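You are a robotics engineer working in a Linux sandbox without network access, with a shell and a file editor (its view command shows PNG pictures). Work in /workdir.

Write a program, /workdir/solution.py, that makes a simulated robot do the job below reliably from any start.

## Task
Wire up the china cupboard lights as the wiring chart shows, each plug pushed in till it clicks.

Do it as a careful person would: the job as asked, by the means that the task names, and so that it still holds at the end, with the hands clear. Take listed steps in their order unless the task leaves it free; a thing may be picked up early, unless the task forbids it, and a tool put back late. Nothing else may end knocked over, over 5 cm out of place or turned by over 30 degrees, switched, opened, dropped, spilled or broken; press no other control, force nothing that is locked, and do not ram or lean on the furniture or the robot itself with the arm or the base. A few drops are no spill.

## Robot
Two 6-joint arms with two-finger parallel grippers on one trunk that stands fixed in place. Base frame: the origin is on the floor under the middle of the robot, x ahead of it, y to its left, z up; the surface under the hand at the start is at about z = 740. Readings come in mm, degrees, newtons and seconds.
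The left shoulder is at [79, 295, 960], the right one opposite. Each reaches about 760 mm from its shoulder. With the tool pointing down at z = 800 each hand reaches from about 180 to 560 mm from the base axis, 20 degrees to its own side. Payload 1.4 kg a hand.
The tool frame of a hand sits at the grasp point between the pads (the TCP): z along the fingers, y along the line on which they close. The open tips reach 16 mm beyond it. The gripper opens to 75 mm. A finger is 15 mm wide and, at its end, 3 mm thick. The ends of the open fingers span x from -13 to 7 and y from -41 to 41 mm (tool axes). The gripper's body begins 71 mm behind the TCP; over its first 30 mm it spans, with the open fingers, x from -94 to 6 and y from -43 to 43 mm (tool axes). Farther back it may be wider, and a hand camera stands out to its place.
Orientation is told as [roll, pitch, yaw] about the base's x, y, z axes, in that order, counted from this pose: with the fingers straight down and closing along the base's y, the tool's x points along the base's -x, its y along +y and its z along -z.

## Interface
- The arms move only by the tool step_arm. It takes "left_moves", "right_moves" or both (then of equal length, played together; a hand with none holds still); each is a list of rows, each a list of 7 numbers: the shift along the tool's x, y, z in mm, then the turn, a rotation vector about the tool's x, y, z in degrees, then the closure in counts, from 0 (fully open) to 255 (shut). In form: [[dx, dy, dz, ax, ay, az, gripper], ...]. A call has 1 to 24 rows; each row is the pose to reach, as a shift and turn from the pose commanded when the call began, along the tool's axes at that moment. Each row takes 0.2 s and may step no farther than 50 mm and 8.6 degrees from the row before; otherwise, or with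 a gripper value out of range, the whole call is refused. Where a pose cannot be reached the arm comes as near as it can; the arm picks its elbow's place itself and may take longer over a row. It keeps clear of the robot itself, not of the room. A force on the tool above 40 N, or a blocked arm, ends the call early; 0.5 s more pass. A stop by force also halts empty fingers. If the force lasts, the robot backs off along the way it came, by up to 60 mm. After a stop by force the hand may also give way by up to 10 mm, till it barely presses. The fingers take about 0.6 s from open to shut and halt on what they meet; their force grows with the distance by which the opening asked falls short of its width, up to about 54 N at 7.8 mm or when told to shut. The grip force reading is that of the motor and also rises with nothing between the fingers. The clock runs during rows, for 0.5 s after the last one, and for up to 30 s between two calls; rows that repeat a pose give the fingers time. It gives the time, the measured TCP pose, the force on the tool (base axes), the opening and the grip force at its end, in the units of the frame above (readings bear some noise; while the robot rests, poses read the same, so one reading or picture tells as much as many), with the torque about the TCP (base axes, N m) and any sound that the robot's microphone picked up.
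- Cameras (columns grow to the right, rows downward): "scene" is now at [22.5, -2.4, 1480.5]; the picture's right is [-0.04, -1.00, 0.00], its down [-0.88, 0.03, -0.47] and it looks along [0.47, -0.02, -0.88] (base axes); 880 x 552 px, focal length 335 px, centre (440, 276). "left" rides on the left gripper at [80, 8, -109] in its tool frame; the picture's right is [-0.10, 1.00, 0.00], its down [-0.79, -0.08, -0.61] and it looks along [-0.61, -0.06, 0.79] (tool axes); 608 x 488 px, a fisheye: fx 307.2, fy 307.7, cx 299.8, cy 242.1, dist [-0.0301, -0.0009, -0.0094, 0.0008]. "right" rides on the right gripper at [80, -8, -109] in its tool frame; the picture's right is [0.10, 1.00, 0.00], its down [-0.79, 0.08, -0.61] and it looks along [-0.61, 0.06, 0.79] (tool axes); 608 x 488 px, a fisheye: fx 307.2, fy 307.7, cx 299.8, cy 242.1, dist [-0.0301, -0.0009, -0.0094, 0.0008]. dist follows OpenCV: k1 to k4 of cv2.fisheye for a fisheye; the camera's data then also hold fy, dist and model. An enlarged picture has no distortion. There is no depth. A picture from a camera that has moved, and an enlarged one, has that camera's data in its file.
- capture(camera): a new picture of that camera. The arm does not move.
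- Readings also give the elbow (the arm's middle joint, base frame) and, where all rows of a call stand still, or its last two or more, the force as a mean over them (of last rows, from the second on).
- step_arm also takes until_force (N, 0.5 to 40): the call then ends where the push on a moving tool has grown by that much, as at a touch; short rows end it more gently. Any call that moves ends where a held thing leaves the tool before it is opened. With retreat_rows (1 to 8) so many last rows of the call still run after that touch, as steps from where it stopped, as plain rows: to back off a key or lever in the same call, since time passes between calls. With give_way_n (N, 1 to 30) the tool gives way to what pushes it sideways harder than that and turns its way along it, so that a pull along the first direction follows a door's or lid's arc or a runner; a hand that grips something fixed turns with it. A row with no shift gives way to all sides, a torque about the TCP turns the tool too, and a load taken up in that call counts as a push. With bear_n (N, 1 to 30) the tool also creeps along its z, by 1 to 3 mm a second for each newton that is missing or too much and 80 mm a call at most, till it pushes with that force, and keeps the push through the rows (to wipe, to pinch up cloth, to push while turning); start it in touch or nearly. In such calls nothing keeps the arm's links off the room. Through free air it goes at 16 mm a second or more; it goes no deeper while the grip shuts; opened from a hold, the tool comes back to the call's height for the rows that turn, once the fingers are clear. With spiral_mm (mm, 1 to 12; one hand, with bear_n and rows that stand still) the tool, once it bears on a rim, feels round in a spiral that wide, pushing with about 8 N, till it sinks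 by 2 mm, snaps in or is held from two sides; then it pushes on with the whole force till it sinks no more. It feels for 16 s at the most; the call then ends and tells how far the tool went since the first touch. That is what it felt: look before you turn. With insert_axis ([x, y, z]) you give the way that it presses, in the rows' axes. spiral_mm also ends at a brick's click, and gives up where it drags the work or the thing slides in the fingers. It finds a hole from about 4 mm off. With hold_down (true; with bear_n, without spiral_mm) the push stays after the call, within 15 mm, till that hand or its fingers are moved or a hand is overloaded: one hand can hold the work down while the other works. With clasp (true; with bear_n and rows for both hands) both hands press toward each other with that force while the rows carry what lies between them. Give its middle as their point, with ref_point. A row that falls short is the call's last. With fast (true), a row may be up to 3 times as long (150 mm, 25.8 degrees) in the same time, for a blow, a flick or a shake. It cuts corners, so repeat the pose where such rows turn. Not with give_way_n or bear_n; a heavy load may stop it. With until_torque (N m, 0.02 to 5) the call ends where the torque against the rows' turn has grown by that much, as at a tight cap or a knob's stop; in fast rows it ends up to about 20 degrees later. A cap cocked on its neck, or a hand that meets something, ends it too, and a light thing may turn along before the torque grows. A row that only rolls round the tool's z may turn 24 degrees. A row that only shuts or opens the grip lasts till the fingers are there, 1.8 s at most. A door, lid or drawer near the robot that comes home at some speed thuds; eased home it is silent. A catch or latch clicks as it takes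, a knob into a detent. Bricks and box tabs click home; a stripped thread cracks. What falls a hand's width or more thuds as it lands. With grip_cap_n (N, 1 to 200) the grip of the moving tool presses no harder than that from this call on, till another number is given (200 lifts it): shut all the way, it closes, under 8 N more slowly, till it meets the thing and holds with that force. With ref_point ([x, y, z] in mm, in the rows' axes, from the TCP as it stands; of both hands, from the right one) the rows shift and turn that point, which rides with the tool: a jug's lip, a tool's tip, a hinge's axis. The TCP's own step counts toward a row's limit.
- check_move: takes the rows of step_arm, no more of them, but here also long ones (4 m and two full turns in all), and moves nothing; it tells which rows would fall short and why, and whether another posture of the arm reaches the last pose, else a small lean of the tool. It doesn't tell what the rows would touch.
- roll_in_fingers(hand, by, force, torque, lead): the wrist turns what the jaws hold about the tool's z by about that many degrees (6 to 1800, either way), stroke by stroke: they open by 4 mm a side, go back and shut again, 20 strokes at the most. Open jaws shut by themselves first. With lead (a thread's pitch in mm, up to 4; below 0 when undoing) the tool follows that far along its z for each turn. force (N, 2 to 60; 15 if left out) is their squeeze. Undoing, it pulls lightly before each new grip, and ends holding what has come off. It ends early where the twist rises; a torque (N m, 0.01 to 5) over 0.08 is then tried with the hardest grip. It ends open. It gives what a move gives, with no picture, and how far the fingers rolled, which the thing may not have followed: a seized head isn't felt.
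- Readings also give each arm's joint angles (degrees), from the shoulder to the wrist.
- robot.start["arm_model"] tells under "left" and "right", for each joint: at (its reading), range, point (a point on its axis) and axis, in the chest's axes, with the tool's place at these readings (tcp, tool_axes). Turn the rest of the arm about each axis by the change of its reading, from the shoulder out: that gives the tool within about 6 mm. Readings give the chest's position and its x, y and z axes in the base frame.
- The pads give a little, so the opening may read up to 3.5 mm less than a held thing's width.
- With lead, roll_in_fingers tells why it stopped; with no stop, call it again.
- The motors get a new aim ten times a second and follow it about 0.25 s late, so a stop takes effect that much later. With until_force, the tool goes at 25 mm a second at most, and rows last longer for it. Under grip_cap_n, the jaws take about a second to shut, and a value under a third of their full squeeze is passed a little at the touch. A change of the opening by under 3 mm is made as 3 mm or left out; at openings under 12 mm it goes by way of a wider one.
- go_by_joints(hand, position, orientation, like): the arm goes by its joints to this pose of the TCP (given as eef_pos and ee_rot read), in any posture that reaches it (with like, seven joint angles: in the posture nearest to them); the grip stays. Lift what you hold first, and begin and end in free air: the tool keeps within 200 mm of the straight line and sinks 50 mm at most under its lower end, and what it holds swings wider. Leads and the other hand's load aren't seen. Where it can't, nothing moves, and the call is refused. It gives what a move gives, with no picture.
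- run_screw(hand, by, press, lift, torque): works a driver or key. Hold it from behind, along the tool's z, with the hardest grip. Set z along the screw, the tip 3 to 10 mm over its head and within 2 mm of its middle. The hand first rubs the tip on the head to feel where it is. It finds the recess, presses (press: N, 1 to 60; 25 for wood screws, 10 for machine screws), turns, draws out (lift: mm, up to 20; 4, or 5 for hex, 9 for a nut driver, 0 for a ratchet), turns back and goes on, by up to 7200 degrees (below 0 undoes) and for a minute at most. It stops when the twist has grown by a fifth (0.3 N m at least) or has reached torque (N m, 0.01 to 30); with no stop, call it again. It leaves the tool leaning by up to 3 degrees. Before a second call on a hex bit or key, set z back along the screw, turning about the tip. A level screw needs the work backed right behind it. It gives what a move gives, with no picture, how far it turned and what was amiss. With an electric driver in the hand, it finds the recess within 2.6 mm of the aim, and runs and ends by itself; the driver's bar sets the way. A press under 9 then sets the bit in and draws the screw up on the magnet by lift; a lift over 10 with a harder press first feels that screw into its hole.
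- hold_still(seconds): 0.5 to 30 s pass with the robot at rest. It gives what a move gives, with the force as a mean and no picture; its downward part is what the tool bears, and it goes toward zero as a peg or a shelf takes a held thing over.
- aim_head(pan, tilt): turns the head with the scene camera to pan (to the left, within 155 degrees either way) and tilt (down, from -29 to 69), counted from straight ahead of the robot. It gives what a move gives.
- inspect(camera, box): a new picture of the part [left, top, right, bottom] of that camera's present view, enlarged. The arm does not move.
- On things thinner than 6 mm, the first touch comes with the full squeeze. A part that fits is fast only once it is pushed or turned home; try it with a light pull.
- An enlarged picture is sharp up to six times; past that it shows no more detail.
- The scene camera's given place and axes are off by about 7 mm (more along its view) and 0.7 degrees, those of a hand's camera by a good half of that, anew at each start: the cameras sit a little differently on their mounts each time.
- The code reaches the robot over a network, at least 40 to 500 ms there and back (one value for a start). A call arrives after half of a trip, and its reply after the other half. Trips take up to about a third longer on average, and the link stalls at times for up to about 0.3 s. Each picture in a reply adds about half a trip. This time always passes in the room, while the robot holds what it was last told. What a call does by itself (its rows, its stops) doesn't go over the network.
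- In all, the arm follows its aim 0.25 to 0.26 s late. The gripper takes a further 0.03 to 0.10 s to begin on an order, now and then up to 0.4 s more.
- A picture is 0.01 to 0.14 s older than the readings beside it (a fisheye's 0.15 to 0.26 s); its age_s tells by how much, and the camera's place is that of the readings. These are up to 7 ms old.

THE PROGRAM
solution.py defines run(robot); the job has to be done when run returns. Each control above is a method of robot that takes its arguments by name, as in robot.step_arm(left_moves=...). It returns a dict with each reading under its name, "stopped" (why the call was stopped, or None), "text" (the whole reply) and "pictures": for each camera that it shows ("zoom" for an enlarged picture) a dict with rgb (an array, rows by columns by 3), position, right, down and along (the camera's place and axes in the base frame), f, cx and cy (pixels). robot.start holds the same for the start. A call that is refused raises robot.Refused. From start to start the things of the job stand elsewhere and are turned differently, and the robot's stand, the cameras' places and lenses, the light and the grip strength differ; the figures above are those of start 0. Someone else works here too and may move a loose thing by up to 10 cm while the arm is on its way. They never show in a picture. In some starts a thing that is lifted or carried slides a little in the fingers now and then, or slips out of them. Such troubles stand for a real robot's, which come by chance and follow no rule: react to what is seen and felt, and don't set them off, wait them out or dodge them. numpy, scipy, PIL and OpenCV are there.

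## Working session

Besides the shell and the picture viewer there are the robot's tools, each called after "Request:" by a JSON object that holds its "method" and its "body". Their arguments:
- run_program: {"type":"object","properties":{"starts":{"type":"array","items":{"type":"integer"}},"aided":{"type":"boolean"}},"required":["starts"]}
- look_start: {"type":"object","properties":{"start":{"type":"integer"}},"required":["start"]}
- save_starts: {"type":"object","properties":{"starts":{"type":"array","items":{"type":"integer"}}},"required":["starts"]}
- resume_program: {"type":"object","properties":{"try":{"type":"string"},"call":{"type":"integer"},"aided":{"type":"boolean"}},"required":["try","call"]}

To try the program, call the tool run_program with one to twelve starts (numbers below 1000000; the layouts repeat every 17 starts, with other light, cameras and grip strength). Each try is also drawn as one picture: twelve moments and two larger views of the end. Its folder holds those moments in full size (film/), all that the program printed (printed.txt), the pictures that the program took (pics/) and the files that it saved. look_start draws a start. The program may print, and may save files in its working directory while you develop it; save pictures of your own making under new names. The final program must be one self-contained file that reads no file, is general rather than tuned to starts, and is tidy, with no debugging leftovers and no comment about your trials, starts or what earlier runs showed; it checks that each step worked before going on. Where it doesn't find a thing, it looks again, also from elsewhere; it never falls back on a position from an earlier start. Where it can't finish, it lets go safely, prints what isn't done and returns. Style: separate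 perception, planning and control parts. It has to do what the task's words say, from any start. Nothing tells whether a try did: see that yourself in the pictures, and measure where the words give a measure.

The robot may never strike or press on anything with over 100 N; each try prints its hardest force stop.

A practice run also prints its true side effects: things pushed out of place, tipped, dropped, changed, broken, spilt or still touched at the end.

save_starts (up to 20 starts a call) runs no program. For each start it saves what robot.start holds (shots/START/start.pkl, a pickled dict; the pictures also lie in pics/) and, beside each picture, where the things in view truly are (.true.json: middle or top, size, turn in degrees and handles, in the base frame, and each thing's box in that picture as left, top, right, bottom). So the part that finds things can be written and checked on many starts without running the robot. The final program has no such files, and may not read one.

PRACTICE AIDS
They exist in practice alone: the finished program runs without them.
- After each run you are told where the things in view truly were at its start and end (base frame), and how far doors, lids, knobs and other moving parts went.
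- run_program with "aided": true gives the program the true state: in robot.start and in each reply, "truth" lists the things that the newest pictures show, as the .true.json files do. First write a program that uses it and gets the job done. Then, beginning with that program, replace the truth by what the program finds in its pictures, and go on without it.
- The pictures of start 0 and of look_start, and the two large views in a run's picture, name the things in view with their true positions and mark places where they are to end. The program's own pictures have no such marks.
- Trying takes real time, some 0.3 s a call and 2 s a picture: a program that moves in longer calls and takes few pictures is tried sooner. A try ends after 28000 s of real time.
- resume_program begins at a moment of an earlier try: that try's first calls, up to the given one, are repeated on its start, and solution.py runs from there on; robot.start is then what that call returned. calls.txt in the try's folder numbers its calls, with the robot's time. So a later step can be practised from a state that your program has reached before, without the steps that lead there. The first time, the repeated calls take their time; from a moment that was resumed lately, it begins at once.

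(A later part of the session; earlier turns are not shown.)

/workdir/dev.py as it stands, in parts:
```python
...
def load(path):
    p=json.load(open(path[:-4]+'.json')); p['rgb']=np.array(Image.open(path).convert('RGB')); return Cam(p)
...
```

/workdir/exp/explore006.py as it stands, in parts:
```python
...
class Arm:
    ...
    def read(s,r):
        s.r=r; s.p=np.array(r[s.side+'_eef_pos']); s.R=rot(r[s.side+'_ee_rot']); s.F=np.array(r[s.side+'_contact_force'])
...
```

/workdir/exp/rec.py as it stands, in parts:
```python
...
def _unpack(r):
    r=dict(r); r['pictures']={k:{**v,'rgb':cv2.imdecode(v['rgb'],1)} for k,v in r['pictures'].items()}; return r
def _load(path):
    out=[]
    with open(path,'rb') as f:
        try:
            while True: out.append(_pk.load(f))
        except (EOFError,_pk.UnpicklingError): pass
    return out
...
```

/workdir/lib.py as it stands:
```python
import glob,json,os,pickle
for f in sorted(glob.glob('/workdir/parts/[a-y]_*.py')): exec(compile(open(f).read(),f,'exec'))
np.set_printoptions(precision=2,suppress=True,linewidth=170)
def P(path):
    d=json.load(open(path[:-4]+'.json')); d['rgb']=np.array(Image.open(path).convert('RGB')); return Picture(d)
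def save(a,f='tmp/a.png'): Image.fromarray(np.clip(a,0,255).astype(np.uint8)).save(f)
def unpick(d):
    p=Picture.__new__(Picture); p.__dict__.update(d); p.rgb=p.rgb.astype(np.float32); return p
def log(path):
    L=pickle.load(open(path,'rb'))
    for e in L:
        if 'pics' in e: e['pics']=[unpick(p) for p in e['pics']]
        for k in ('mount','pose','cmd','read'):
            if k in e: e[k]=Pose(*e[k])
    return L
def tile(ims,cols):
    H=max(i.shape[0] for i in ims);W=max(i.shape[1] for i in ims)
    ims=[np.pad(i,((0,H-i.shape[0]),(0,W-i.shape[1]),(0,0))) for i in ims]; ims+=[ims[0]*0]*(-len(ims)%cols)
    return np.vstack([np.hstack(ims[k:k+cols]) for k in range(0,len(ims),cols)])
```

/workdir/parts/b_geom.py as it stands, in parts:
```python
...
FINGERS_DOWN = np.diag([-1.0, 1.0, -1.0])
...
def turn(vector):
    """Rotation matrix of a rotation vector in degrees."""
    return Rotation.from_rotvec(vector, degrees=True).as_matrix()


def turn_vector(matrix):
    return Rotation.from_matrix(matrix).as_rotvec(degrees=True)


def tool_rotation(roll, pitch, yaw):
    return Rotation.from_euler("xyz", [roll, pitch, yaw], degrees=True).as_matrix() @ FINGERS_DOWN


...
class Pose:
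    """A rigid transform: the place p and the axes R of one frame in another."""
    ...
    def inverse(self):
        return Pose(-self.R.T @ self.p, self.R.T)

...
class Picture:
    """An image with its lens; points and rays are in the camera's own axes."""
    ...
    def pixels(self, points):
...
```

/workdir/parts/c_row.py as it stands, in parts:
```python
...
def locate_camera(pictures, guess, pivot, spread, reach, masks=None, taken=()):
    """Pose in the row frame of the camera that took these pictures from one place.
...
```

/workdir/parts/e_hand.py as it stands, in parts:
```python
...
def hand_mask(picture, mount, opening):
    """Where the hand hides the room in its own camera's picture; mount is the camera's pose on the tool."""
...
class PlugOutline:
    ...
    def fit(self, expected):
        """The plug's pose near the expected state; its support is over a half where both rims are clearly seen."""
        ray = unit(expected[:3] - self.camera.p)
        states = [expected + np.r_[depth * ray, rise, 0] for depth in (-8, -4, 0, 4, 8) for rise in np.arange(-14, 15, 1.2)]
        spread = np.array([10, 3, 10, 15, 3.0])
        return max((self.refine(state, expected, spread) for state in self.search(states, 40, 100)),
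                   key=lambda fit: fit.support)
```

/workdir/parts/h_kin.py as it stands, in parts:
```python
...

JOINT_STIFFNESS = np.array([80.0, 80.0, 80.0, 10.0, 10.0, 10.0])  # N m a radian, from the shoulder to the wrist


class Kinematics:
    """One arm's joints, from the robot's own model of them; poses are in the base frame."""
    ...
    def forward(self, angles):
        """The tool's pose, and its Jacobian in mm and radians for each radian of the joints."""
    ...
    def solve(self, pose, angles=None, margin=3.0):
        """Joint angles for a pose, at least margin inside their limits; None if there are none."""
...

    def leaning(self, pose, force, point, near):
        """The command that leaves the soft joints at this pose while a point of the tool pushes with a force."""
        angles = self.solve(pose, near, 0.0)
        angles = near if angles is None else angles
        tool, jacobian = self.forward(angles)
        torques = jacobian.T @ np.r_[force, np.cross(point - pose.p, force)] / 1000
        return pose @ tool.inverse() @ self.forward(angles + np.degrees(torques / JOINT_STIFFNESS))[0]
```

```bash
cd /workdir && cat > tmp/q2.py <<'E'
exec(open('lib.py').read())
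src=open('exp/rec.py').read().split('_run=run')[0]; exec(src)
S=pickle.load(open('shots/0/start.pkl','rb'))
chest = Pose(S["chest position"], np.array(S["chest axes"]).T)
K={s:Kinematics(S['arm_model'][s],chest) for s in ('left','right')}
order=[('white',('light A','A'),('splitter','A')),('red',('supply','OUT'),('dimmer','IN')),('white',('splitter','B'),('light B','B')),('blue',('dimmer','OUT'),('splitter','IN')),('white',('splitter','C'),('light C','C'))]
rows={}
for s in range(17):
    S=pickle.load(open(f'shots/{s}/start.pkl','rb'))
    pics=[Picture(S['pictures']['scene'])]
    row=Pose([520,-70,740],np.eye(3)); g=row.inverse()@pics[0].stated_pose
    f=locate_camera(pics,g,g.p,[60,120,15,.6,.6,3],(200,110))
    r=(pics[0].stated_pose@f[0].inverse()).p if f else None
    th=json.load(open(f'shots/{s}/pics/000_scene.true.json'))['things']
    pl=sorted([(t['centre'][1],t['centre'][0],t['yaw']+90,t['name'][0]) for t in th if 'plug' in t['name']],reverse=True)
    print(s,None if r is None else r.round(),[(c,int(x),int(y),int(a)) for y,x,a,c in pl])
E
python tmp/q2.py
```

```text
0 [492.   7. 748.] [('w', 369, 388, 25), ('w', 390, 342, 25), ('r', 421, 177, 10), ('r', 429, 128, 9), ('w', 424, 23, 2), ('w', 428, -29, -1), ('b', 426, -100, -26), ('b', 392, -137, -26), ('w', 365, -291, -13), ('w', 354, -340, -13)]
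1 [536.  -0. 757.] [('w', 436, 447, 30), ('w', 461, 404, 30), ('r', 456, 229, 19), ('r', 472, 182, 20), ('w', 475, 106, 2), ('w', 472, 56, 1), ('b', 496, -108, -24), ('b', 475, -153, -24), ('w', 446, -292, -5), ('w', 442, -342, -5)]
2 [ 543. -149.  730.] [('w', 437, 248, 5), ('w', 441, 199, 5), ('r', 487, 46, 5), ('r', 491, -3, 5), ('w', 494, -92, -2), ('w', 492, -142, -2), ('b', 488, -300, 7), ('b', 494, -350, 7), ('w', 489, -485, 10), ('w', 498, -534, 10)]
3 [ 538. -133.  736.] [('w', 402, 225, -27), ('w', 379, 181, -27), ('r', 393, 59, -30), ('r', 368, 16, -30), ('w', 460, -159, 7), ('w', 466, -207, 8), ('b', 469, -279, -29), ('b', 445, -323, -29), ('w', 384, -388, 12), ('w', 394, -437, 12)]
4 [528. -86. 719.] [('w', 373, 322, 9), ('w', 381, 273, 9), ('r', 460, 134, -12), ('r', 450, 84, -14), ('w', 475, 34, -10), ('w', 466, -14, -11), ('b', 473, -243, -26), ('b', 452, -288, -26), ('w', 484, -366, -14), ('w', 472, -414, -13)]
5 [ 525. -128.  727.] [('w', 436, 287, 15), ('w', 448, 239, 15), ('r', 464, 110, 19), ('r', 481, 64, 20), ('w', 458, -156, 12), ('w', 468, -205, 12), ('b', 453, -263, -25), ('b', 436, -308, -25), ('w', 451, -407, -17), ('w', 436, -454, -17)]
6 [489. -72. 722.] [('w', 413, 314, 18), ('w', 429, 267, 19), ('r', 421, 159, -22), ('r', 398, 113, -22), ('w', 411, -78, 17), ('w', 419, -127, 18), ('b', 420, -210, -33), ('b', 394, -251, -36), ('w', 432, -432, 10), ('w', 441, -481, 10)]
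7 [521. -76. 760.] [('w', 385, 315, 12), ('w', 395, 266, 12), ('r', 355, 101, 23), ('r', 375, 55, 23), ('w', 484, -126, 6), ('b', 397, -147, 6), ('w', 489, -176, 6), ('b', 403, -197, 8), ('w', 432, -369, -25), ('w', 411, -414, -25)]
8 [466. -90. 739.] [('w', 405, 246, 26), ('w', 427, 201, 26), ('r', 319, 119, 5), ('r', 324, 70, 5), ('w', 424, -112, -12), ('w', 412, -169, -15), ('b', 401, -232, -7), ('b', 393, -283, -11), ('w', 407, -341, -7), ('w', 401, -391, -7)]
9 [523. -86. 737.] [('w', 393, 340, 16), ('w', 407, 292, 16), ('r', 433, 122, 3), ('r', 436, 72, 3), ('w', 463, -21, 22), ('w', 491, -59, 24), ('b', 501, -121, -29), ('b', 472, -172, -31), ('w', 424, -338, -1), ('w', 423, -388, -1)]
10 [555. -86. 750.] [('w', 462, 360, -27), ('w', 439, 316, -27), ('r', 394, 149, 11), ('r', 404, 100, 11), ('w', 473, 9, -3), ('w', 471, -41, -3), ('b', 457, -134, 23), ('b', 476, -180, 23), ('w', 462, -389, -33), ('w', 435, -430, -33)]
11 [ 538. -135.  741.] [('w', 383, 250, -19), ('w', 367, 203, -19), ('r', 408, 84, -18), ('r', 393, 37, -18), ('w', 471, -20, -4), ('w', 468, -69, -4), ('b', 475, -186, -31), ('b', 450, -228, -31), ('w', 414, -422, 11), ('w', 424, -471, 11)]
12 [542. -86. 731.] [('w', 438, 319, -34), ('w', 410, 278, -34), ('r', 488, 176, -39), ('r', 456, 138, -39), ('w', 444, -106, 28), ('w', 492, -131, 33), ('b', 493, -242, -21), ('b', 469, -287, -13), ('w', 433, -347, -30), ('w', 400, -390, -32)]
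13 [ 489. -137.  734.] [('w', 387, 260, -4), ('w', 342, 209, -5), ('r', 410, 87, -34), ('r', 385, 66, -27), ('w', 406, -105, -27), ('w', 384, -150, -27), ('b', 384, -215, 30), ('b', 409, -257, 28), ('w', 434, -333, -23), ('w', 414, -379, -23)]
14 [ 540. -182.  733.] [('w', 461, 242, -29), ('w', 437, 198, -29), ('r', 435, 60, 5), ('r', 439, 10, 5), ('w', 466, -167, 5), ('w', 452, -218, 8), ('b', 461, -264, -30), ('b', 437, -308, -27), ('w', 416, -473, -9), ('w', 408, -522, -9)]
15 [ 486. -187.  737.] [('w', 416, 248, -6), ('w', 410, 198, -6), ('r', 383, -1, -20), ('r', 366, -48, -20), ('w', 406, -179, 19), ('w', 422, -226, 19), ('b', 441, -345, -20), ('b', 388, -378, -20), ('w', 431, -530, 3), ('w', 433, -580, 3)]
16 [482. -92. 719.] [('w', 421, 377, 17), ('w', 435, 329, 17), ('r', 402, 172, 33), ('r', 429, 132, 31), ('w', 410, 9, -4), ('w', 397, -52, -16), ('b', 373, -174, -23), ('b', 354, -220, -23), ('w', 395, -339, -25), ('w', 374, -384, -25)]
```

```bash
cd /workdir && cat > tmp/coll.py <<'E'
import sys,pickle,io,contextlib
out={}
for run in sys.argv[1:]:
    G={}
    exec(compile(open(f'/workdir/runs/{run}/solution.py').read(),'s','exec'),G)
    log=[]
    lc=G['locate_camera']; last=[None]
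    def lc2(*a,**k):
        last[0]=lc(*a,**k); return last[0]
    G['locate_camera']=lc2
    old=G['Arm'].locate
    def loc(self,pictures,taken=()):
        r=old(self,pictures,taken)
        if r is not None:
            f=last[0]
            log.append(dict(side=self.side,n=self.robot.n,q=self.angles,read=(self.reading.p,self.reading.R),cam=(f[0].p,f[0].R),cov=f[1],row=(self.row.p,self.row.R),mount=(self.mount.p,self.mount.R),force=self.force,open=self.opening,cmd=(self.commanded.p,self.commanded.R)))
        return r
    G['Arm'].locate=loc
    t=G['Tape'](None,run,10**6)
    try:
        with contextlib.redirect_stdout(io.StringIO()): G['_run'](t)
    except BaseException as e: print(repr(e))
    print(run,len(log),t.n)
    pickle.dump((t.start['arm_model'],t.start['chest position'],t.start['chest axes'],log),open(f'/workdir/tmp/loc_{run}.pkl','wb'))
E
time python tmp/coll.py 014_start0 014_start4
```

```text
014_start0 48 274
EndOfTape()
014_start4 8 67
real	1m10.423s
user	1m10.327s
sys	0m0.527s
```

```bash
cd /workdir && cat > tmp/em.py <<'E'
exec(open('lib.py').read())
import sys
for run in sys.argv[1:]:
  model,cp,ca,log=pickle.load(open(f'tmp/loc_{run}.pkl','rb'))
  chest=Pose(cp,np.array(ca).T)
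  for side in ('left','right'):
    L=[e for e in log if e['side']==side]
    if not L: continue
    K=Kinematics(model[side],chest)
    # params: 6 joint offs(deg), 3 shift, 3 turn of row, 3 turn of mount, 3 shift of mount
    P0=np.diag(np.r_[[1.5,1.5,1.5,2.5,2.5,2.5],[10,8,6],[.3,.3,.7],[.5,.5,.5],[1.5,1.5,1.5]]**2); x=np.zeros(18); Pm=P0.copy(); lastd=np.zeros(6)
    print(run,side)
    def predict(e,x):
        read,row,mount=Pose(*e['read']),Pose(*e['row']),Pose(*e['mount'])
        t=row.inverse()@K.forward(e['q']+x[:6])[0]@K.forward(e['q'])[0].inverse()@read
        return Pose(x[6:9],turn(x[9:12]))@t@Pose(x[15:18],turn(x[12:15]))
    def diff(a,b): return np.r_[a.p-b.p,turn_vector(a.R@b.R.T)]
    for e in L:
        tool=Pose(*e['cam'])@Pose(*e['mount']).inverse()
        p=predict(e,x); y=diff(tool,p)
        H=np.stack([diff(predict(e,x+s),p)/0.01 for s in 0.01*np.eye(18)],1)
        Rm=e['cov']+np.diag(np.array([1,1,1,.3,.3,.3])**2)
        G=Pm@H.T@np.linalg.inv(H@Pm@H.T+Rm); x=x+G@y; Pm=Pm-G@H@Pm
        d=diff(tool,predict(e,0*x))
        print(e['n'],tool.p.round(),'F%4.0f'%np.linalg.norm(e['force']),'model',y.round(1),'last',(d-lastd).round(1),'sd',np.sqrt(np.diag(e['cov']))[:3].round(1)); lastd=d
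    print(x.round(1))
E
python tmp/em.py 014_start0 014_start4
```

```text
014_start0 left
14 [ -80. -127.   77.] F   2 model [ 17.7  18.3 -12.6   7.2   1.3  -2.6] last [ 17.7  18.3 -12.6   7.2   1.3  -2.6] sd [0.3 0.2 0.4]
16 [ -95. -141.   33.] F   2 model [ 2.1  1.1 -1.3  0.2  0.5  0.1] last [ 1.6  2.1 -2.   0.2  0.2  0.2] sd [0.5 0.4 0.9]
23 [-65.  53.  55.] F   1 model [ 4.4 -3.1  0.1 -0.1 -0.6 -0.3] last [-6.2 -6.8  3.9 -1.1  1.6 -0.5] sd [0.1 0.1 0.2]
26 [-41.  58.  52.] F   1 model [ 0.5 -2.1  0.  -0.2 -0.2 -0.2] last [-0.3 -1.5 -0.4 -0.2  0.3  0.1] sd [0.1 0.1 0.1]
29 [-35.  60.  53.] F   2 model [ 0.  -1.4  0.6 -0.2 -0.2 -0.2] last [-0.3 -0.3  0.6 -0.1  0.  -0. ] sd [0.1 0.1 0.1]
32 [-34.  61.  53.] F   2 model [ 0.3 -0.1  0.2 -0.1 -0.2 -0. ] last [ 0.4  1.  -0.3  0.  -0.   0.1] sd [0.1 0.1 0.1]
36 [-27.  60.  53.] F   4 model [-1.6 -2.5 -0.3 -0.2  0.1 -0.3] last [-1.9 -2.8 -0.7 -0.1  0.3 -0.3] sd [0.1 0.1 0.1]
49 [-81. -63.  83.] F   2 model [-0.5 -0.6 -0.7  0.2 -0.2  0.3] last [ 6.3  5.2 -3.6  0.7 -2.4  0.8] sd [0.3 0.2 0.4]
51 [-84. -69.  43.] F   2 model [-1.4 -1.4 -0.1  0.2 -0.1  0.2] last [-1.2 -0.3  0.6  0.  -0.  -0.1] sd [0.3 0.2 0.6]
58 [-62. 244.  56.] F   1 model [ 2.3 -1.6  0.2 -0.1 -0.3 -0.1] last [ -4.9 -13.9   4.9  -3.3   3.5  -0.5] sd [0.1 0.1 0.3]
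61 [-45. 255.  51.] F   1 model [ 1.  -1.7  0.  -0.2 -0.1 -0.1] last [ 0.2 -1.7 -0.6 -0.2  0.2  0.1] sd [0.1 0.1 0.2]
64 [-33. 262.  52.] F   1 model [ 0.5 -0.6  0.5 -0.1 -0.1 -0.1] last [ 0.2 -0.2 -0.   0.1  0.   0.1] sd [0.1 0.1 0.1]
67 [-34. 262.  52.] F   0 model [ 0.4 -0.3  0.2  0.  -0.2 -0.1] last [ 0.   0.  -0.1  0.1 -0.1 -0. ] sd [0.1 0.1 0.2]
70 [-35. 262.  53.] F   1 model [ 0.2  0.2 -0.1 -0.  -0.2  0. ] last [-0.2  0.5  0.1 -0.  -0.   0. ] sd [0.1 0.1 0.2]
73 [-33. 261.  54.] F   1 model [ 0.3  0.5  0.1  0.  -0.1  0.1] last [ 0.2  0.4 -0.1  0.1  0.   0.1] sd [0.1 0.1 0.2]
78 [-28. 260.  52.] F   4 model [-1.   0.1 -0.6 -0.   0.2  0.1] last [-1.1 -0.5 -1.  -0.   0.3 -0. ] sd [0.1 0.1 0.1]
203 [-65. 124.  89.] F   2 model [-1.9 -1.8  0.4  0.4 -0.4  0.3] last [ 1.   4.4  0.9  1.1 -2.4  0.1] sd [0.5 0.2 0.5]
205 [-67. 122.  42.] F   0 model [ 0.2  0.8  0.3  0.2 -0.3  0.5] last [ 1.3  2.9 -0.   0.1  0.   0.3] sd [0.5 0.2 0.5]
[ 0.5  0.1  0.9  4.9  1.  -2.4 34.1 -4.9  0.9  0.4 -0.7 -0.7 -0.3 -0.1  0.1 -0.6  0.6 -0. ]
014_start0 right
95 [-124. -351.  100.] F   1 model [ 8.5 -2.3  6.7  0.7 -1.9 -2.1] last [ 8.5 -2.3  6.7  0.7 -1.9 -2.1] sd [1.  0.4 0.9]
97 [-136. -350.   42.] F   1 model [-1.7 -0.9  1.  -0.1 -0.  -0.5] last [-0.8 -0.9  0.4 -0.1  0.  -0.5] sd [2.3 0.4 1.4]
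105 [ -59. -300.   50.] F   0 model [-1.6 -0.2 -0.6 -0.3  0.1 -0.2] last [-0.1  0.6 -0.5  0.   0.3  0.1] sd [0.5 0.2 0.4]
117 [ -79. -304.   91.] F   1 model [ 0.3 -0.2 -0.5 -0.1  0.1 -0.1] last [ 0.1 -0.2 -0.4  0.   0.3  0. ] sd [0.5 0.1 0.5]
119 [ -75. -298.   42.] F   1 model [-0.4 -0.4  0.4 -0.1  0.1 -0. ] last [-0.2 -0.2  0.7  0.  -0.   0. ] sd [0.6 0.3 0.6]
127 [ -58. -301.   49.] F   2 model [-0.5  0.3  0.1 -0.   0.1  0. ] last [ 0.1  0.6 -0.1  0.1 -0.1  0. ] sd [0.5 0.2 0.4]
130 [ -54. -302.   54.] F   1 model [-0.2 -0.7  0.  -0.  -0.1 -0. ] last [-0.2 -0.9  0.9  0.4 -0.2  0.1] sd [0.6 0.2 0.4]
133 [ -49. -301.   56.] F   2 model [-0.2 -0.7  0.  -0.  -0.1 -0. ] last [-0.1 -0.2  0.2  0.  -0.   0. ] sd [0.7 0.2 0.4]
136 [ -56. -300.   55.] F   1 model [-0.2 -0.6  0.2 -0.   0.1 -0. ] last [ 0.1  0.1  0.1 -0.   0.1 -0. ] sd [0.7 0.2 0.4]
139 [ -64. -300.   56.] F   1 model [-0.1 -0.6  0.2 -0.   0.1 -0. ] last [ 0.2  0.1 -0.2 -0.1 -0.  -0. ] sd [0.8 0.2 0.5]
142 [ -60. -299.   60.] F   1 model [-0.  -0.6 -0.   0.  -0.   0. ] last [ 0.2 -0.1 -0.2  0.1 -0.1  0. ] sd [0.7 0.2 0.5]
147 [ -11. -297.   82.] F   2 model [-0.5  0.6 -0.1 -0.2  0.4 -0.2] last [-1.2  0.6  1.   0.1  0.4 -0. ] sd [2.  1.8 2.1]
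152 [ -57. -299.   56.] F   0 model [ 0.1 -0.2  0.2  0.   0.1  0.1] last [ 1.1 -0.3 -0.6 -0.  -0.3  0.1] sd [0.9 0.3 0.5]
156 [ -17. -297.   81.] F   1 model [-0.2  1.   0.2 -0.   0.1  0.2] last [-0.8  0.8  0.8  0.2  0.   0.3] sd [0.6 0.2 0.3]
161 [ -62. -300.   55.] F   1 model [-0.1 -0.2  0.1 -0.   0.1 -0. ] last [ 0.6 -0.7 -0.8 -0.2 -0.  -0.4] sd [0.9 0.3 0.5]
164 [ -58. -299.   58.] F   1 model [ 0.5 -0.4 -0.1 -0.  -0.  -0. ] last [ 0.6 -0.2 -0.3 -0.  -0.1  0. ] sd [0.9 0.3 0.5]
167 [ -44. -299.   53.] F   1 model [-0.4  1.3 -0.1  0.  -0.1  0.2] last [-0.7  1.6 -0.2 -0.1 -0.1  0.2] sd [0.9 0.3 0.5]
180 [-107. -297.   92.] F   2 model [ 0.1 -0.4  0.2 -0.  -0.2 -0. ] last [ 0.8 -1.  -0.7 -0.2 -0.  -0.3] sd [0.6 0.2 0.6]
182 [-110. -296.   40.] F   1 model [ 0.4  0.6 -0.1 -0.  -0.1  0.1] last [ 0.   0.8 -0.  -0.   0.1  0.1] sd [0.5 0.2 0.7]
190 [ -60. -300.   50.] F   1 model [-0.2  1.5  0.  -0.1  0.   0.2] last [-0.5  0.5  0.  -0.1  0.1  0.1] sd [0.5 0.2 0.4]
213 [ -95. -274.   89.] F   1 model [ 0.3 -1.1 -0.  -0.1 -0.2  0. ] last [ 1.2 -1.5 -0.2  0.2 -0.5 -0.1] sd [0.4 0.2 0.5]
215 [ -96. -273.   40.] F   1 model [ 0.5 -0.9 -0.3 -0.  -0.1  0.1] last [ 0.2 -0.  -0.1 -0.  -0.   0.1] sd [0.3 0.2 0.8]
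223 [-57. -59.  49.] F   1 model [-0.3 -0.  -1.6 -0.5 -0.3  0.2] last [-0.2  2.9 -2.   0.2  0.2  0.1] sd [0.1 0.1 0.3]
226 [-38. -59.  51.] F   2 model [ 0.2  0.1 -0.6 -0.3 -0.3  0.2] last [ 0.2 -0.3  0.2  0.1  0.   0. ] sd [0.1 0.1 0.2]
229 [-31. -59.  50.] F   1 model [ 0.3  0.1 -0.3 -0.2 -0.2  0.3] last [ 0.2 -0.1  0.   0.   0.   0.1] sd [0.1 0.1 0.1]
232 [-31. -61.  50.] F   1 model [-0.   0.2 -0.6 -0.2 -0.1  0.3] last [-0.2  0.1 -0.4 -0.1  0.1 -0. ] sd [0.1 0.1 0.1]
236 [-26. -60.  51.] F   5 model [-1.6  0.3 -0.6 -0.2  0.1  0.5] last [-1.5  0.1 -0.1 -0.   0.2  0.2] sd [0.1 0.1 0.1]
251 [ -98. -231.   85.] F   1 model [-1.2 -1.9 -0.6  0.5 -0.7  0.2] last [ 1.7 -4.4 -0.  -0.8 -1.9  0. ] sd [0.9 0.3 0.7]
261 [ -58. -296.   51.] F   1 model [ 0.2  1.7 -0.1  0.  -0.1  0.2] last [-0.7  3.5  2.   0.4  1.8 -0.4] sd [1.1 0.4 0.6]
264 [ -37. -299.   50.] F   1 model [-0.1  1.4 -0.   0.1  0.1  0.1] last [-0.5 -0.3  0.4  0.1  0.2 -0. ] sd [0.7 0.4 0.4]
[-0.2  0.7  0.3 -1.8  0.6  2.3  2.6 -2.   8.1 -0.2 -0.5  0.1 -0.2 -0.2  0.1 -1.6  0.7  0.1]
014_start4 right
18 [ -77. -328.   84.] F   2 model [-4.8 -2.4 -0.6 -0.8 -2.2  1.5] last [-4.8 -2.4 -0.6 -0.8 -2.2  1.5] sd [0.7 0.2 0.7]
28 [ -59. -300.   50.] F   1 model [-0.5  0.3 -1.1 -0.  -0.3 -0. ] last [ 0.2  0.5 -0.8  0.1 -0.2 -0.1] sd [0.4 0.1 0.3]
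41 [ -98. -300.   90.] F   1 model [ 0.1  0.4 -0.1 -0.  -0.2  0.1] last [ 0.2  0.2  0.2 -0.  -0.1  0.1] sd [0.4 0.1 0.5]
43 [ -97. -300.   41.] F   1 model [ 0.3  0.4 -0.3 -0.  -0.1  0. ] last [ 0.1  0.3 -0.2 -0.   0.  -0. ] sd [0.4 0.1 0.6]
51 [ -59. -301.   49.] F   1 model [-0.1  0.  -0.2  0.  -0.  -0.1] last [-0.2 -0.4 -0.1  0.1  0.  -0.1] sd [0.4 0.1 0.3]
54 [ -37. -300.   52.] F   2 model [-0.1  0.1 -0.1 -0.1  0.  -0.1] last [-0.1  0.1  0.3 -0.1  0.1 -0. ] sd [0.6 0.3 0.4]
57 [ -31. -300.   49.] F   1 model [-0.2  0.3 -0.3 -0.   0.  -0. ] last [-0.   0.3 -0.2  0.   0.   0. ] sd [0.6 0.3 0.3]
61 [ -26. -300.   48.] F   5 model [-1.3  0.2 -0.8  0.1  0.4 -0.1] last [-1.2 -0.  -0.5  0.1  0.4 -0.1] sd [0.7 0.3 0.4]
[ -0.    0.5  -0.2  -2.3  -0.6  -1.5 -12.6  -0.4  -1.8   0.   -0.1  -0.2   0.   -0.2  -0.1   0.2   0.    0. ]
```

```bash
cd /workdir && cat > tmp/q2.py <<'E'
exec(open('lib.py').read())
src=open('exp/rec.py').read().split('_run=run')[0]; exec(src)
T=_load('runs/014_start0/tape.pkl')
ims=[]
for n in (117,119,126,127,203,205):
    r=_unpack(T[n][2]); print(T[n][0],[ (k,v['rgb'].shape) for k,v in r['pictures'].items()])
    ims+= [cv2.resize(v['rgb'],(608,488) if k!='zoom' else (488,488)) for k,v in r['pictures'].items()]
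save(tile(ims,2))
E
python tmp/q2.py
```

```text
capture [('right', (488, 608, 3))]
capture [('right', (488, 608, 3))]
capture [('right', (488, 608, 3))]
inspect [('zoom', (608, 608, 3))]
capture [('left', (488, 608, 3))]
capture [('left', (488, 608, 3))]
```

View /workdir/tmp/a.png

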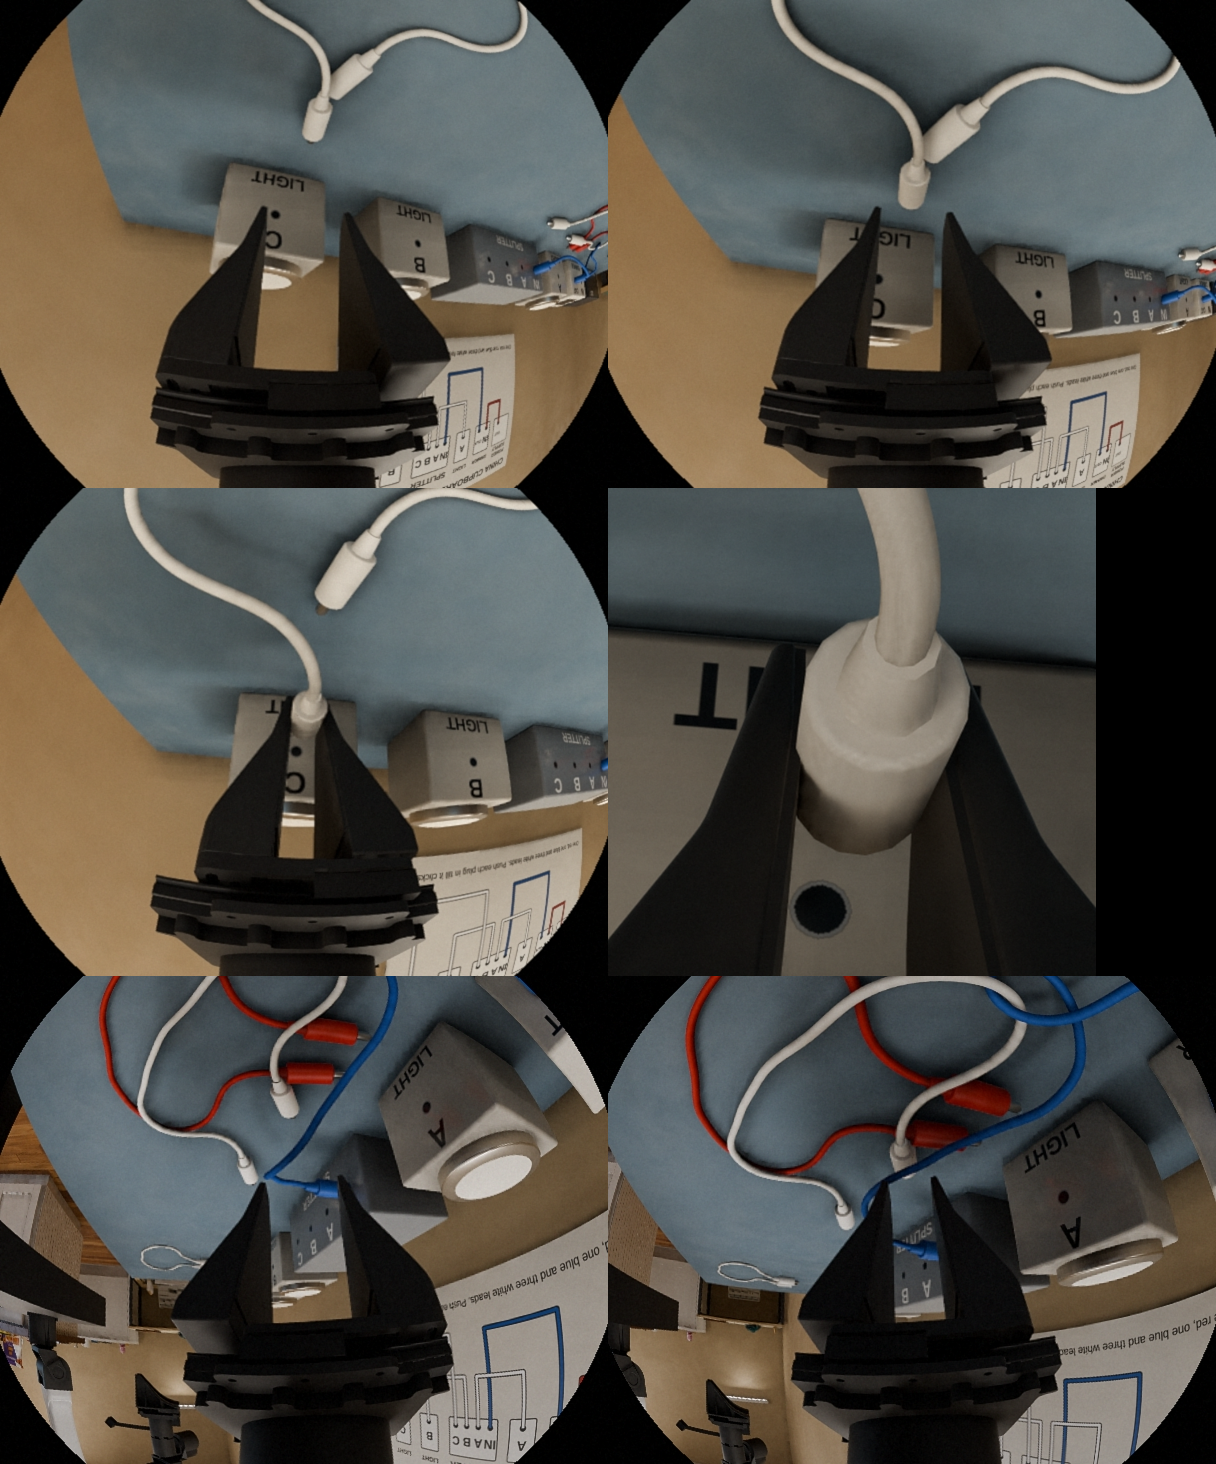

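```bash
cd /workdir && mkdir -p old && cp -r parts old/v1 && python - <<'E'
import re
def sub(f,a,b,n=1):
    s=open(f).read(); assert a in s,(f,a); open(f,'w').write(s.replace(a,b,n))

# ---- kinematics
f='parts/h_kin.py'
sub(f,'''# N m a radian, from the shoulder to the wrist
''','''# N m a radian, from the shoulder to the wrist
WRIST_TORQUE = 5.0  # N m that a wrist joint has left for pushing
''')
s=open(f).read()
i=s.index('    def leaning(')
s=s[:i]+'''    def torques(self, angles, force, point):
        """The joint torques with which a point of the tool, given in its own axes, pushes with a force."""
        tool, jacobian = self.forward(angles)
        return jacobian.T @ np.r_[force, np.cross(tool.R @ point, force)] / 1000

    def most_push(self, angles, direction, point):
        return WRIST_TORQUE / np.abs(self.torques(angles, direction, point)[3:]).max()

    def displacement(self, angles, change):
        """How the tool moves in the base frame when the joints change by so much."""
        return self.forward(angles + change)[0] @ self.forward(angles)[0].inverse()

    def leaning(self, pose, force, point, near):
        """The command that leaves the soft joints at this pose while a point of the tool pushes with a force."""
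        angles = self.solve(pose, near, 0.0)
        angles = near if angles is None else angles
        return self.displacement(angles, np.degrees(self.torques(angles, force, point) / JOINT_STIFFNESS)) @ pose


def pose_error(a, b):
    return np.r_[a.p - b.p, turn_vector(a.R @ b.R.T)]


class Calibration:
    """Learns how an arm's readings differ from its true pose in the row frame.

    A Kalman filter holds an offset for each joint and a shift and turn of the row.  What these leave
    unexplained of the last sighting is play in the joints, and holds only until the arm moves far.
    """

    def __init__(self, kinematics, row):
        self.kinematics, self.row = kinematics, row
        self.state, self.play = np.zeros(12), np.zeros(6)
        self.cover = np.diag(np.array([1.5, 1.5, 1.5, 2.5, 2.5, 2.5, 15, 10, 8, 0.3, 0.3, 0.7]) ** 2)

    def frame(self, state):
        return Pose(state[6:9], turn(state[9:])) @ self.row.inverse()

    def explained(self, reading, angles, state):
        return self.frame(state) @ self.kinematics.displacement(angles, state[:6]) @ reading

    def true_pose(self, reading, angles):
        pose = self.explained(reading, angles, self.state)
        return Pose(pose.p + self.play[:3], turn(self.play[3:]) @ pose.R)

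    def in_base(self, pose):
        return self.frame(self.state).inverse() @ Pose(pose.p - self.play[:3], turn(-self.play[3:]) @ pose.R)

    def as_read(self, pose, angles):
        """What the readings say when the tool truly is at this pose, with the joints near these angles."""
        return self.kinematics.displacement(angles, self.state[:6]).inverse() @ self.in_base(pose)

    def learn(self, reading, angles, pose, cover):
        expected = self.explained(reading, angles, self.state)
        jacobian = np.stack([pose_error(self.explained(reading, angles, self.state + step), expected) / 0.01
                             for step in 0.01 * np.eye(12)], axis=1)
        play = np.diag(np.repeat([1.5, 0.4], 3) ** 2)
        weighed = np.linalg.inv(jacobian @ self.cover @ jacobian.T + play + cover)
        gain, miss = self.cover @ jacobian.T @ weighed, pose_error(pose, expected)
        self.state, self.cover = self.state + gain @ miss, self.cover - gain @ jacobian @ self.cover
        self.play = play @ np.linalg.solve(play + cover, pose_error(pose, self.explained(reading, angles, self.state)))
'''
open(f,'w').write(s)

# ---- in-hand search
f='parts/e_hand.py'
sub(f,'''for depth in (-8, -4, 0, 4, 8) for rise in np.arange(-14, 15, 1.2)]''','''
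                  for depth in range(-16, 13, 4) for rise in np.arange(-14, 20, 1.2)]'''.lstrip(' '))
sub(f,"np.r_[depth * ray, rise, 0] \n","np.r_[depth * ray, rise, 0]\n")
E
cat > parts/m_arm.py <<'E'


# ======================================================================================
# Control: one arm and its camera
# ======================================================================================

HAND_ZOOM = 100
PARK = np.array([230.0, 490.0, 980.0])  # beside the table and out of the head camera's view, in the base frame
FULL_OPENING = 75.0


def closure(opening):
    return int(np.clip(round(255 * (1 - opening / FULL_OPENING)), 0, 255))


def between(a, b, share):
    return Pose(a.p + share * (b.p - a.p), turn(share * turn_vector(b.R @ a.R.T)) @ a.R)


class Arm:
    """Moves a hand to true poses in the row frame, by keeping track of how far its readings are off."""

    def __init__(self, robot, side):
        self.robot, self.side, self.sign = robot, side, 1 if side == "left" else -1
        start = robot.start
        chest = Pose(start["chest position"], np.array(start["chest axes"]).T)
        self.kinematics = Kinematics(start["arm_model"][side], chest)
        self.calibration, self.snapped = None, False
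        self._read(start)
        self.commanded, self.closure = self.reading, closure(self.opening)
        self.lens = Picture(start["pictures"][side])
        self.mount = self.reading.inverse() @ self.lens.stated_pose

    def _read(self, reply):
        self.stopped = reply.get("stopped")
        self.reading = Pose(reply[self.side + "_eef_pos"], tool_rotation(*reply[self.side + "_ee_rot"]))
        self.force = np.array(reply[self.side + "_contact_force"], float)
        self.opening = reply[self.side + "_gripper_width"]
        self.snapped = self.snapped or any(word in str(reply.get("heard")) for word in ("snap", "click"))
        self.angles = np.array(reply[self.side + "_joint angles"], float)[self.kinematics.moving]

    def set_row(self, row):
        self.calibration = Calibration(self.kinematics, row)

    @property
    def pose(self):
        """Where the tool truly is."""
        return self.calibration.true_pose(self.reading, self.angles)

    @property
    def camera(self):
        return self.pose @ self.mount

    def in_base(self, direction):
        return self.calibration.frame(self.calibration.state).R.T @ direction

    def posture(self, pose):
        """The joint angles for a true pose; None if it is out of reach."""
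        return self.kinematics.solve(self.calibration.in_base(pose), margin=4.0)

    def reaches(self, pose):
        return self.posture(pose) is not None

    def as_read(self, pose):
        angles = self.posture(pose)
        return self.calibration.as_read(pose, self.angles if angles is None else angles - self.calibration.state[:6])

    def glide(self, targets, step, rest=0):
        """Move the command through these poses along straight lines, by at most step mm a row; False if stopped."""
        poses = [self.commanded]
        for target in targets:
            origin = poses[-1]
            count = int(np.ceil(max(np.linalg.norm(target.p - origin.p) / step, 1e-3,
                                    np.linalg.norm(turn_vector(target.R @ origin.R.T)) / 7.5)))
            poses += [between(origin, target, k / count) for k in range(1, count + 1)]
        poses = poses[1:] + poses[-1:] * rest
        for first in range(0, len(poses), 24):
            batch = poses[first:first + 24]
            steps = [self.commanded.inverse() @ pose for pose in batch]
            rows = [[*step.p.tolist(), *turn_vector(step.R).tolist(), self.closure] for step in steps]
            self._read(self.robot.step_arm(**{self.side + "_moves": rows}))
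            self.commanded = self.reading if self.stopped else batch[-1]
            if self.stopped:
                print("  STOP", self.stopped)
                return False
        return True

    def move(self, *targets, step=25.0, rest=0):
        """Go through true poses in free air; False if the hand was stopped or fell short."""
        if np.linalg.norm(targets[-1].p - self.pose.p) > 100:
            self.calibration.play = np.zeros(6)
        arrived = self.glide([self.as_read(target) for target in targets], step, rest)
        lag = pose_error(self.commanded, self.reading)
        if np.linalg.norm(lag[:3]) > 14 or np.linalg.norm(lag[3:]) > 5:
            print("  LAG", lag, self.force)
            self.commanded, arrived = self.reading, False
        return arrived

    def nudge(self, target, step=3.0):
        """Change the command by what the tool still lacks of a near pose, which leaves the joints' lag out of it."""
        lacking = pose_error(self.calibration.as_read(target, self.angles), self.reading)
        self.glide([Pose(self.commanded.p + lacking[:3], turn(lacking[3:]) @ self.commanded.R)], step, rest=1)

    def lean(self, anchor, point, forces):
        """From the command that just holds the tool still, push along the row's x with each force in turn."""
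        return self.glide([self.kinematics.leaning(anchor, force * self.in_base(X), point, self.angles)
                           for force in forces], 45.0)

    def park(self):
        self.glide([Pose(PARK * [1, self.sign, 1], FINGERS_DOWN)], 45.0)

    def grip(self, opening, rest=4):
        self.closure = closure(opening)
        return self.glide([], 1.0, rest)

    def photograph(self, spot=None, size=HAND_ZOOM):
        """The camera's whole view, or an enlarged part of it round a spot given in tool axes."""
        if spot is None:
            return Picture(self.robot.capture(camera=self.side)["pictures"][self.side])
        middle = np.clip(self.lens.pixels(self.mount.inverse()(spot)), size / 2, self.lens.size - size / 2)
        corner = np.round(middle - size / 2).astype(int)
        reply = self.robot.inspect(camera=self.side, box=[*corner.tolist(), *(corner + size).tolist()])
        return Picture(reply["pictures"]["zoom"])

    def mask(self, picture):
        return hand_mask(picture, self.mount, self.opening + 1.5)

    def locate(self, pictures, taken=()):
        """Correct the tool's pose by the row's landmarks in these pictures; False if they are not seen."""
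        found = locate_camera(pictures, self.camera, self.pose.p, [12, 12, 12, 4, 4, 4], (40, 35),
                              [self.mask(picture) for picture in pictures], taken)
        if found:
            self.surprise = np.r_[pose_error(found[0] @ self.mount.inverse(), self.pose)[:3], np.sqrt(np.trace(found[1][:3, :3]))]
            self.calibration.learn(self.reading, self.angles, found[0] @ self.mount.inverse(), found[1])
        return found is not None
E
grep -n "depth \* ray" -A2 parts/e_hand.py
```

```text
133:        states = [expected + np.r_[depth * ray, rise, 0]
134-                  for depth in range(-16, 13, 4) for rise in np.arange(-14, 20, 1.2)]
135-        spread = np.array([10, 3, 10, 15, 3.0])
```

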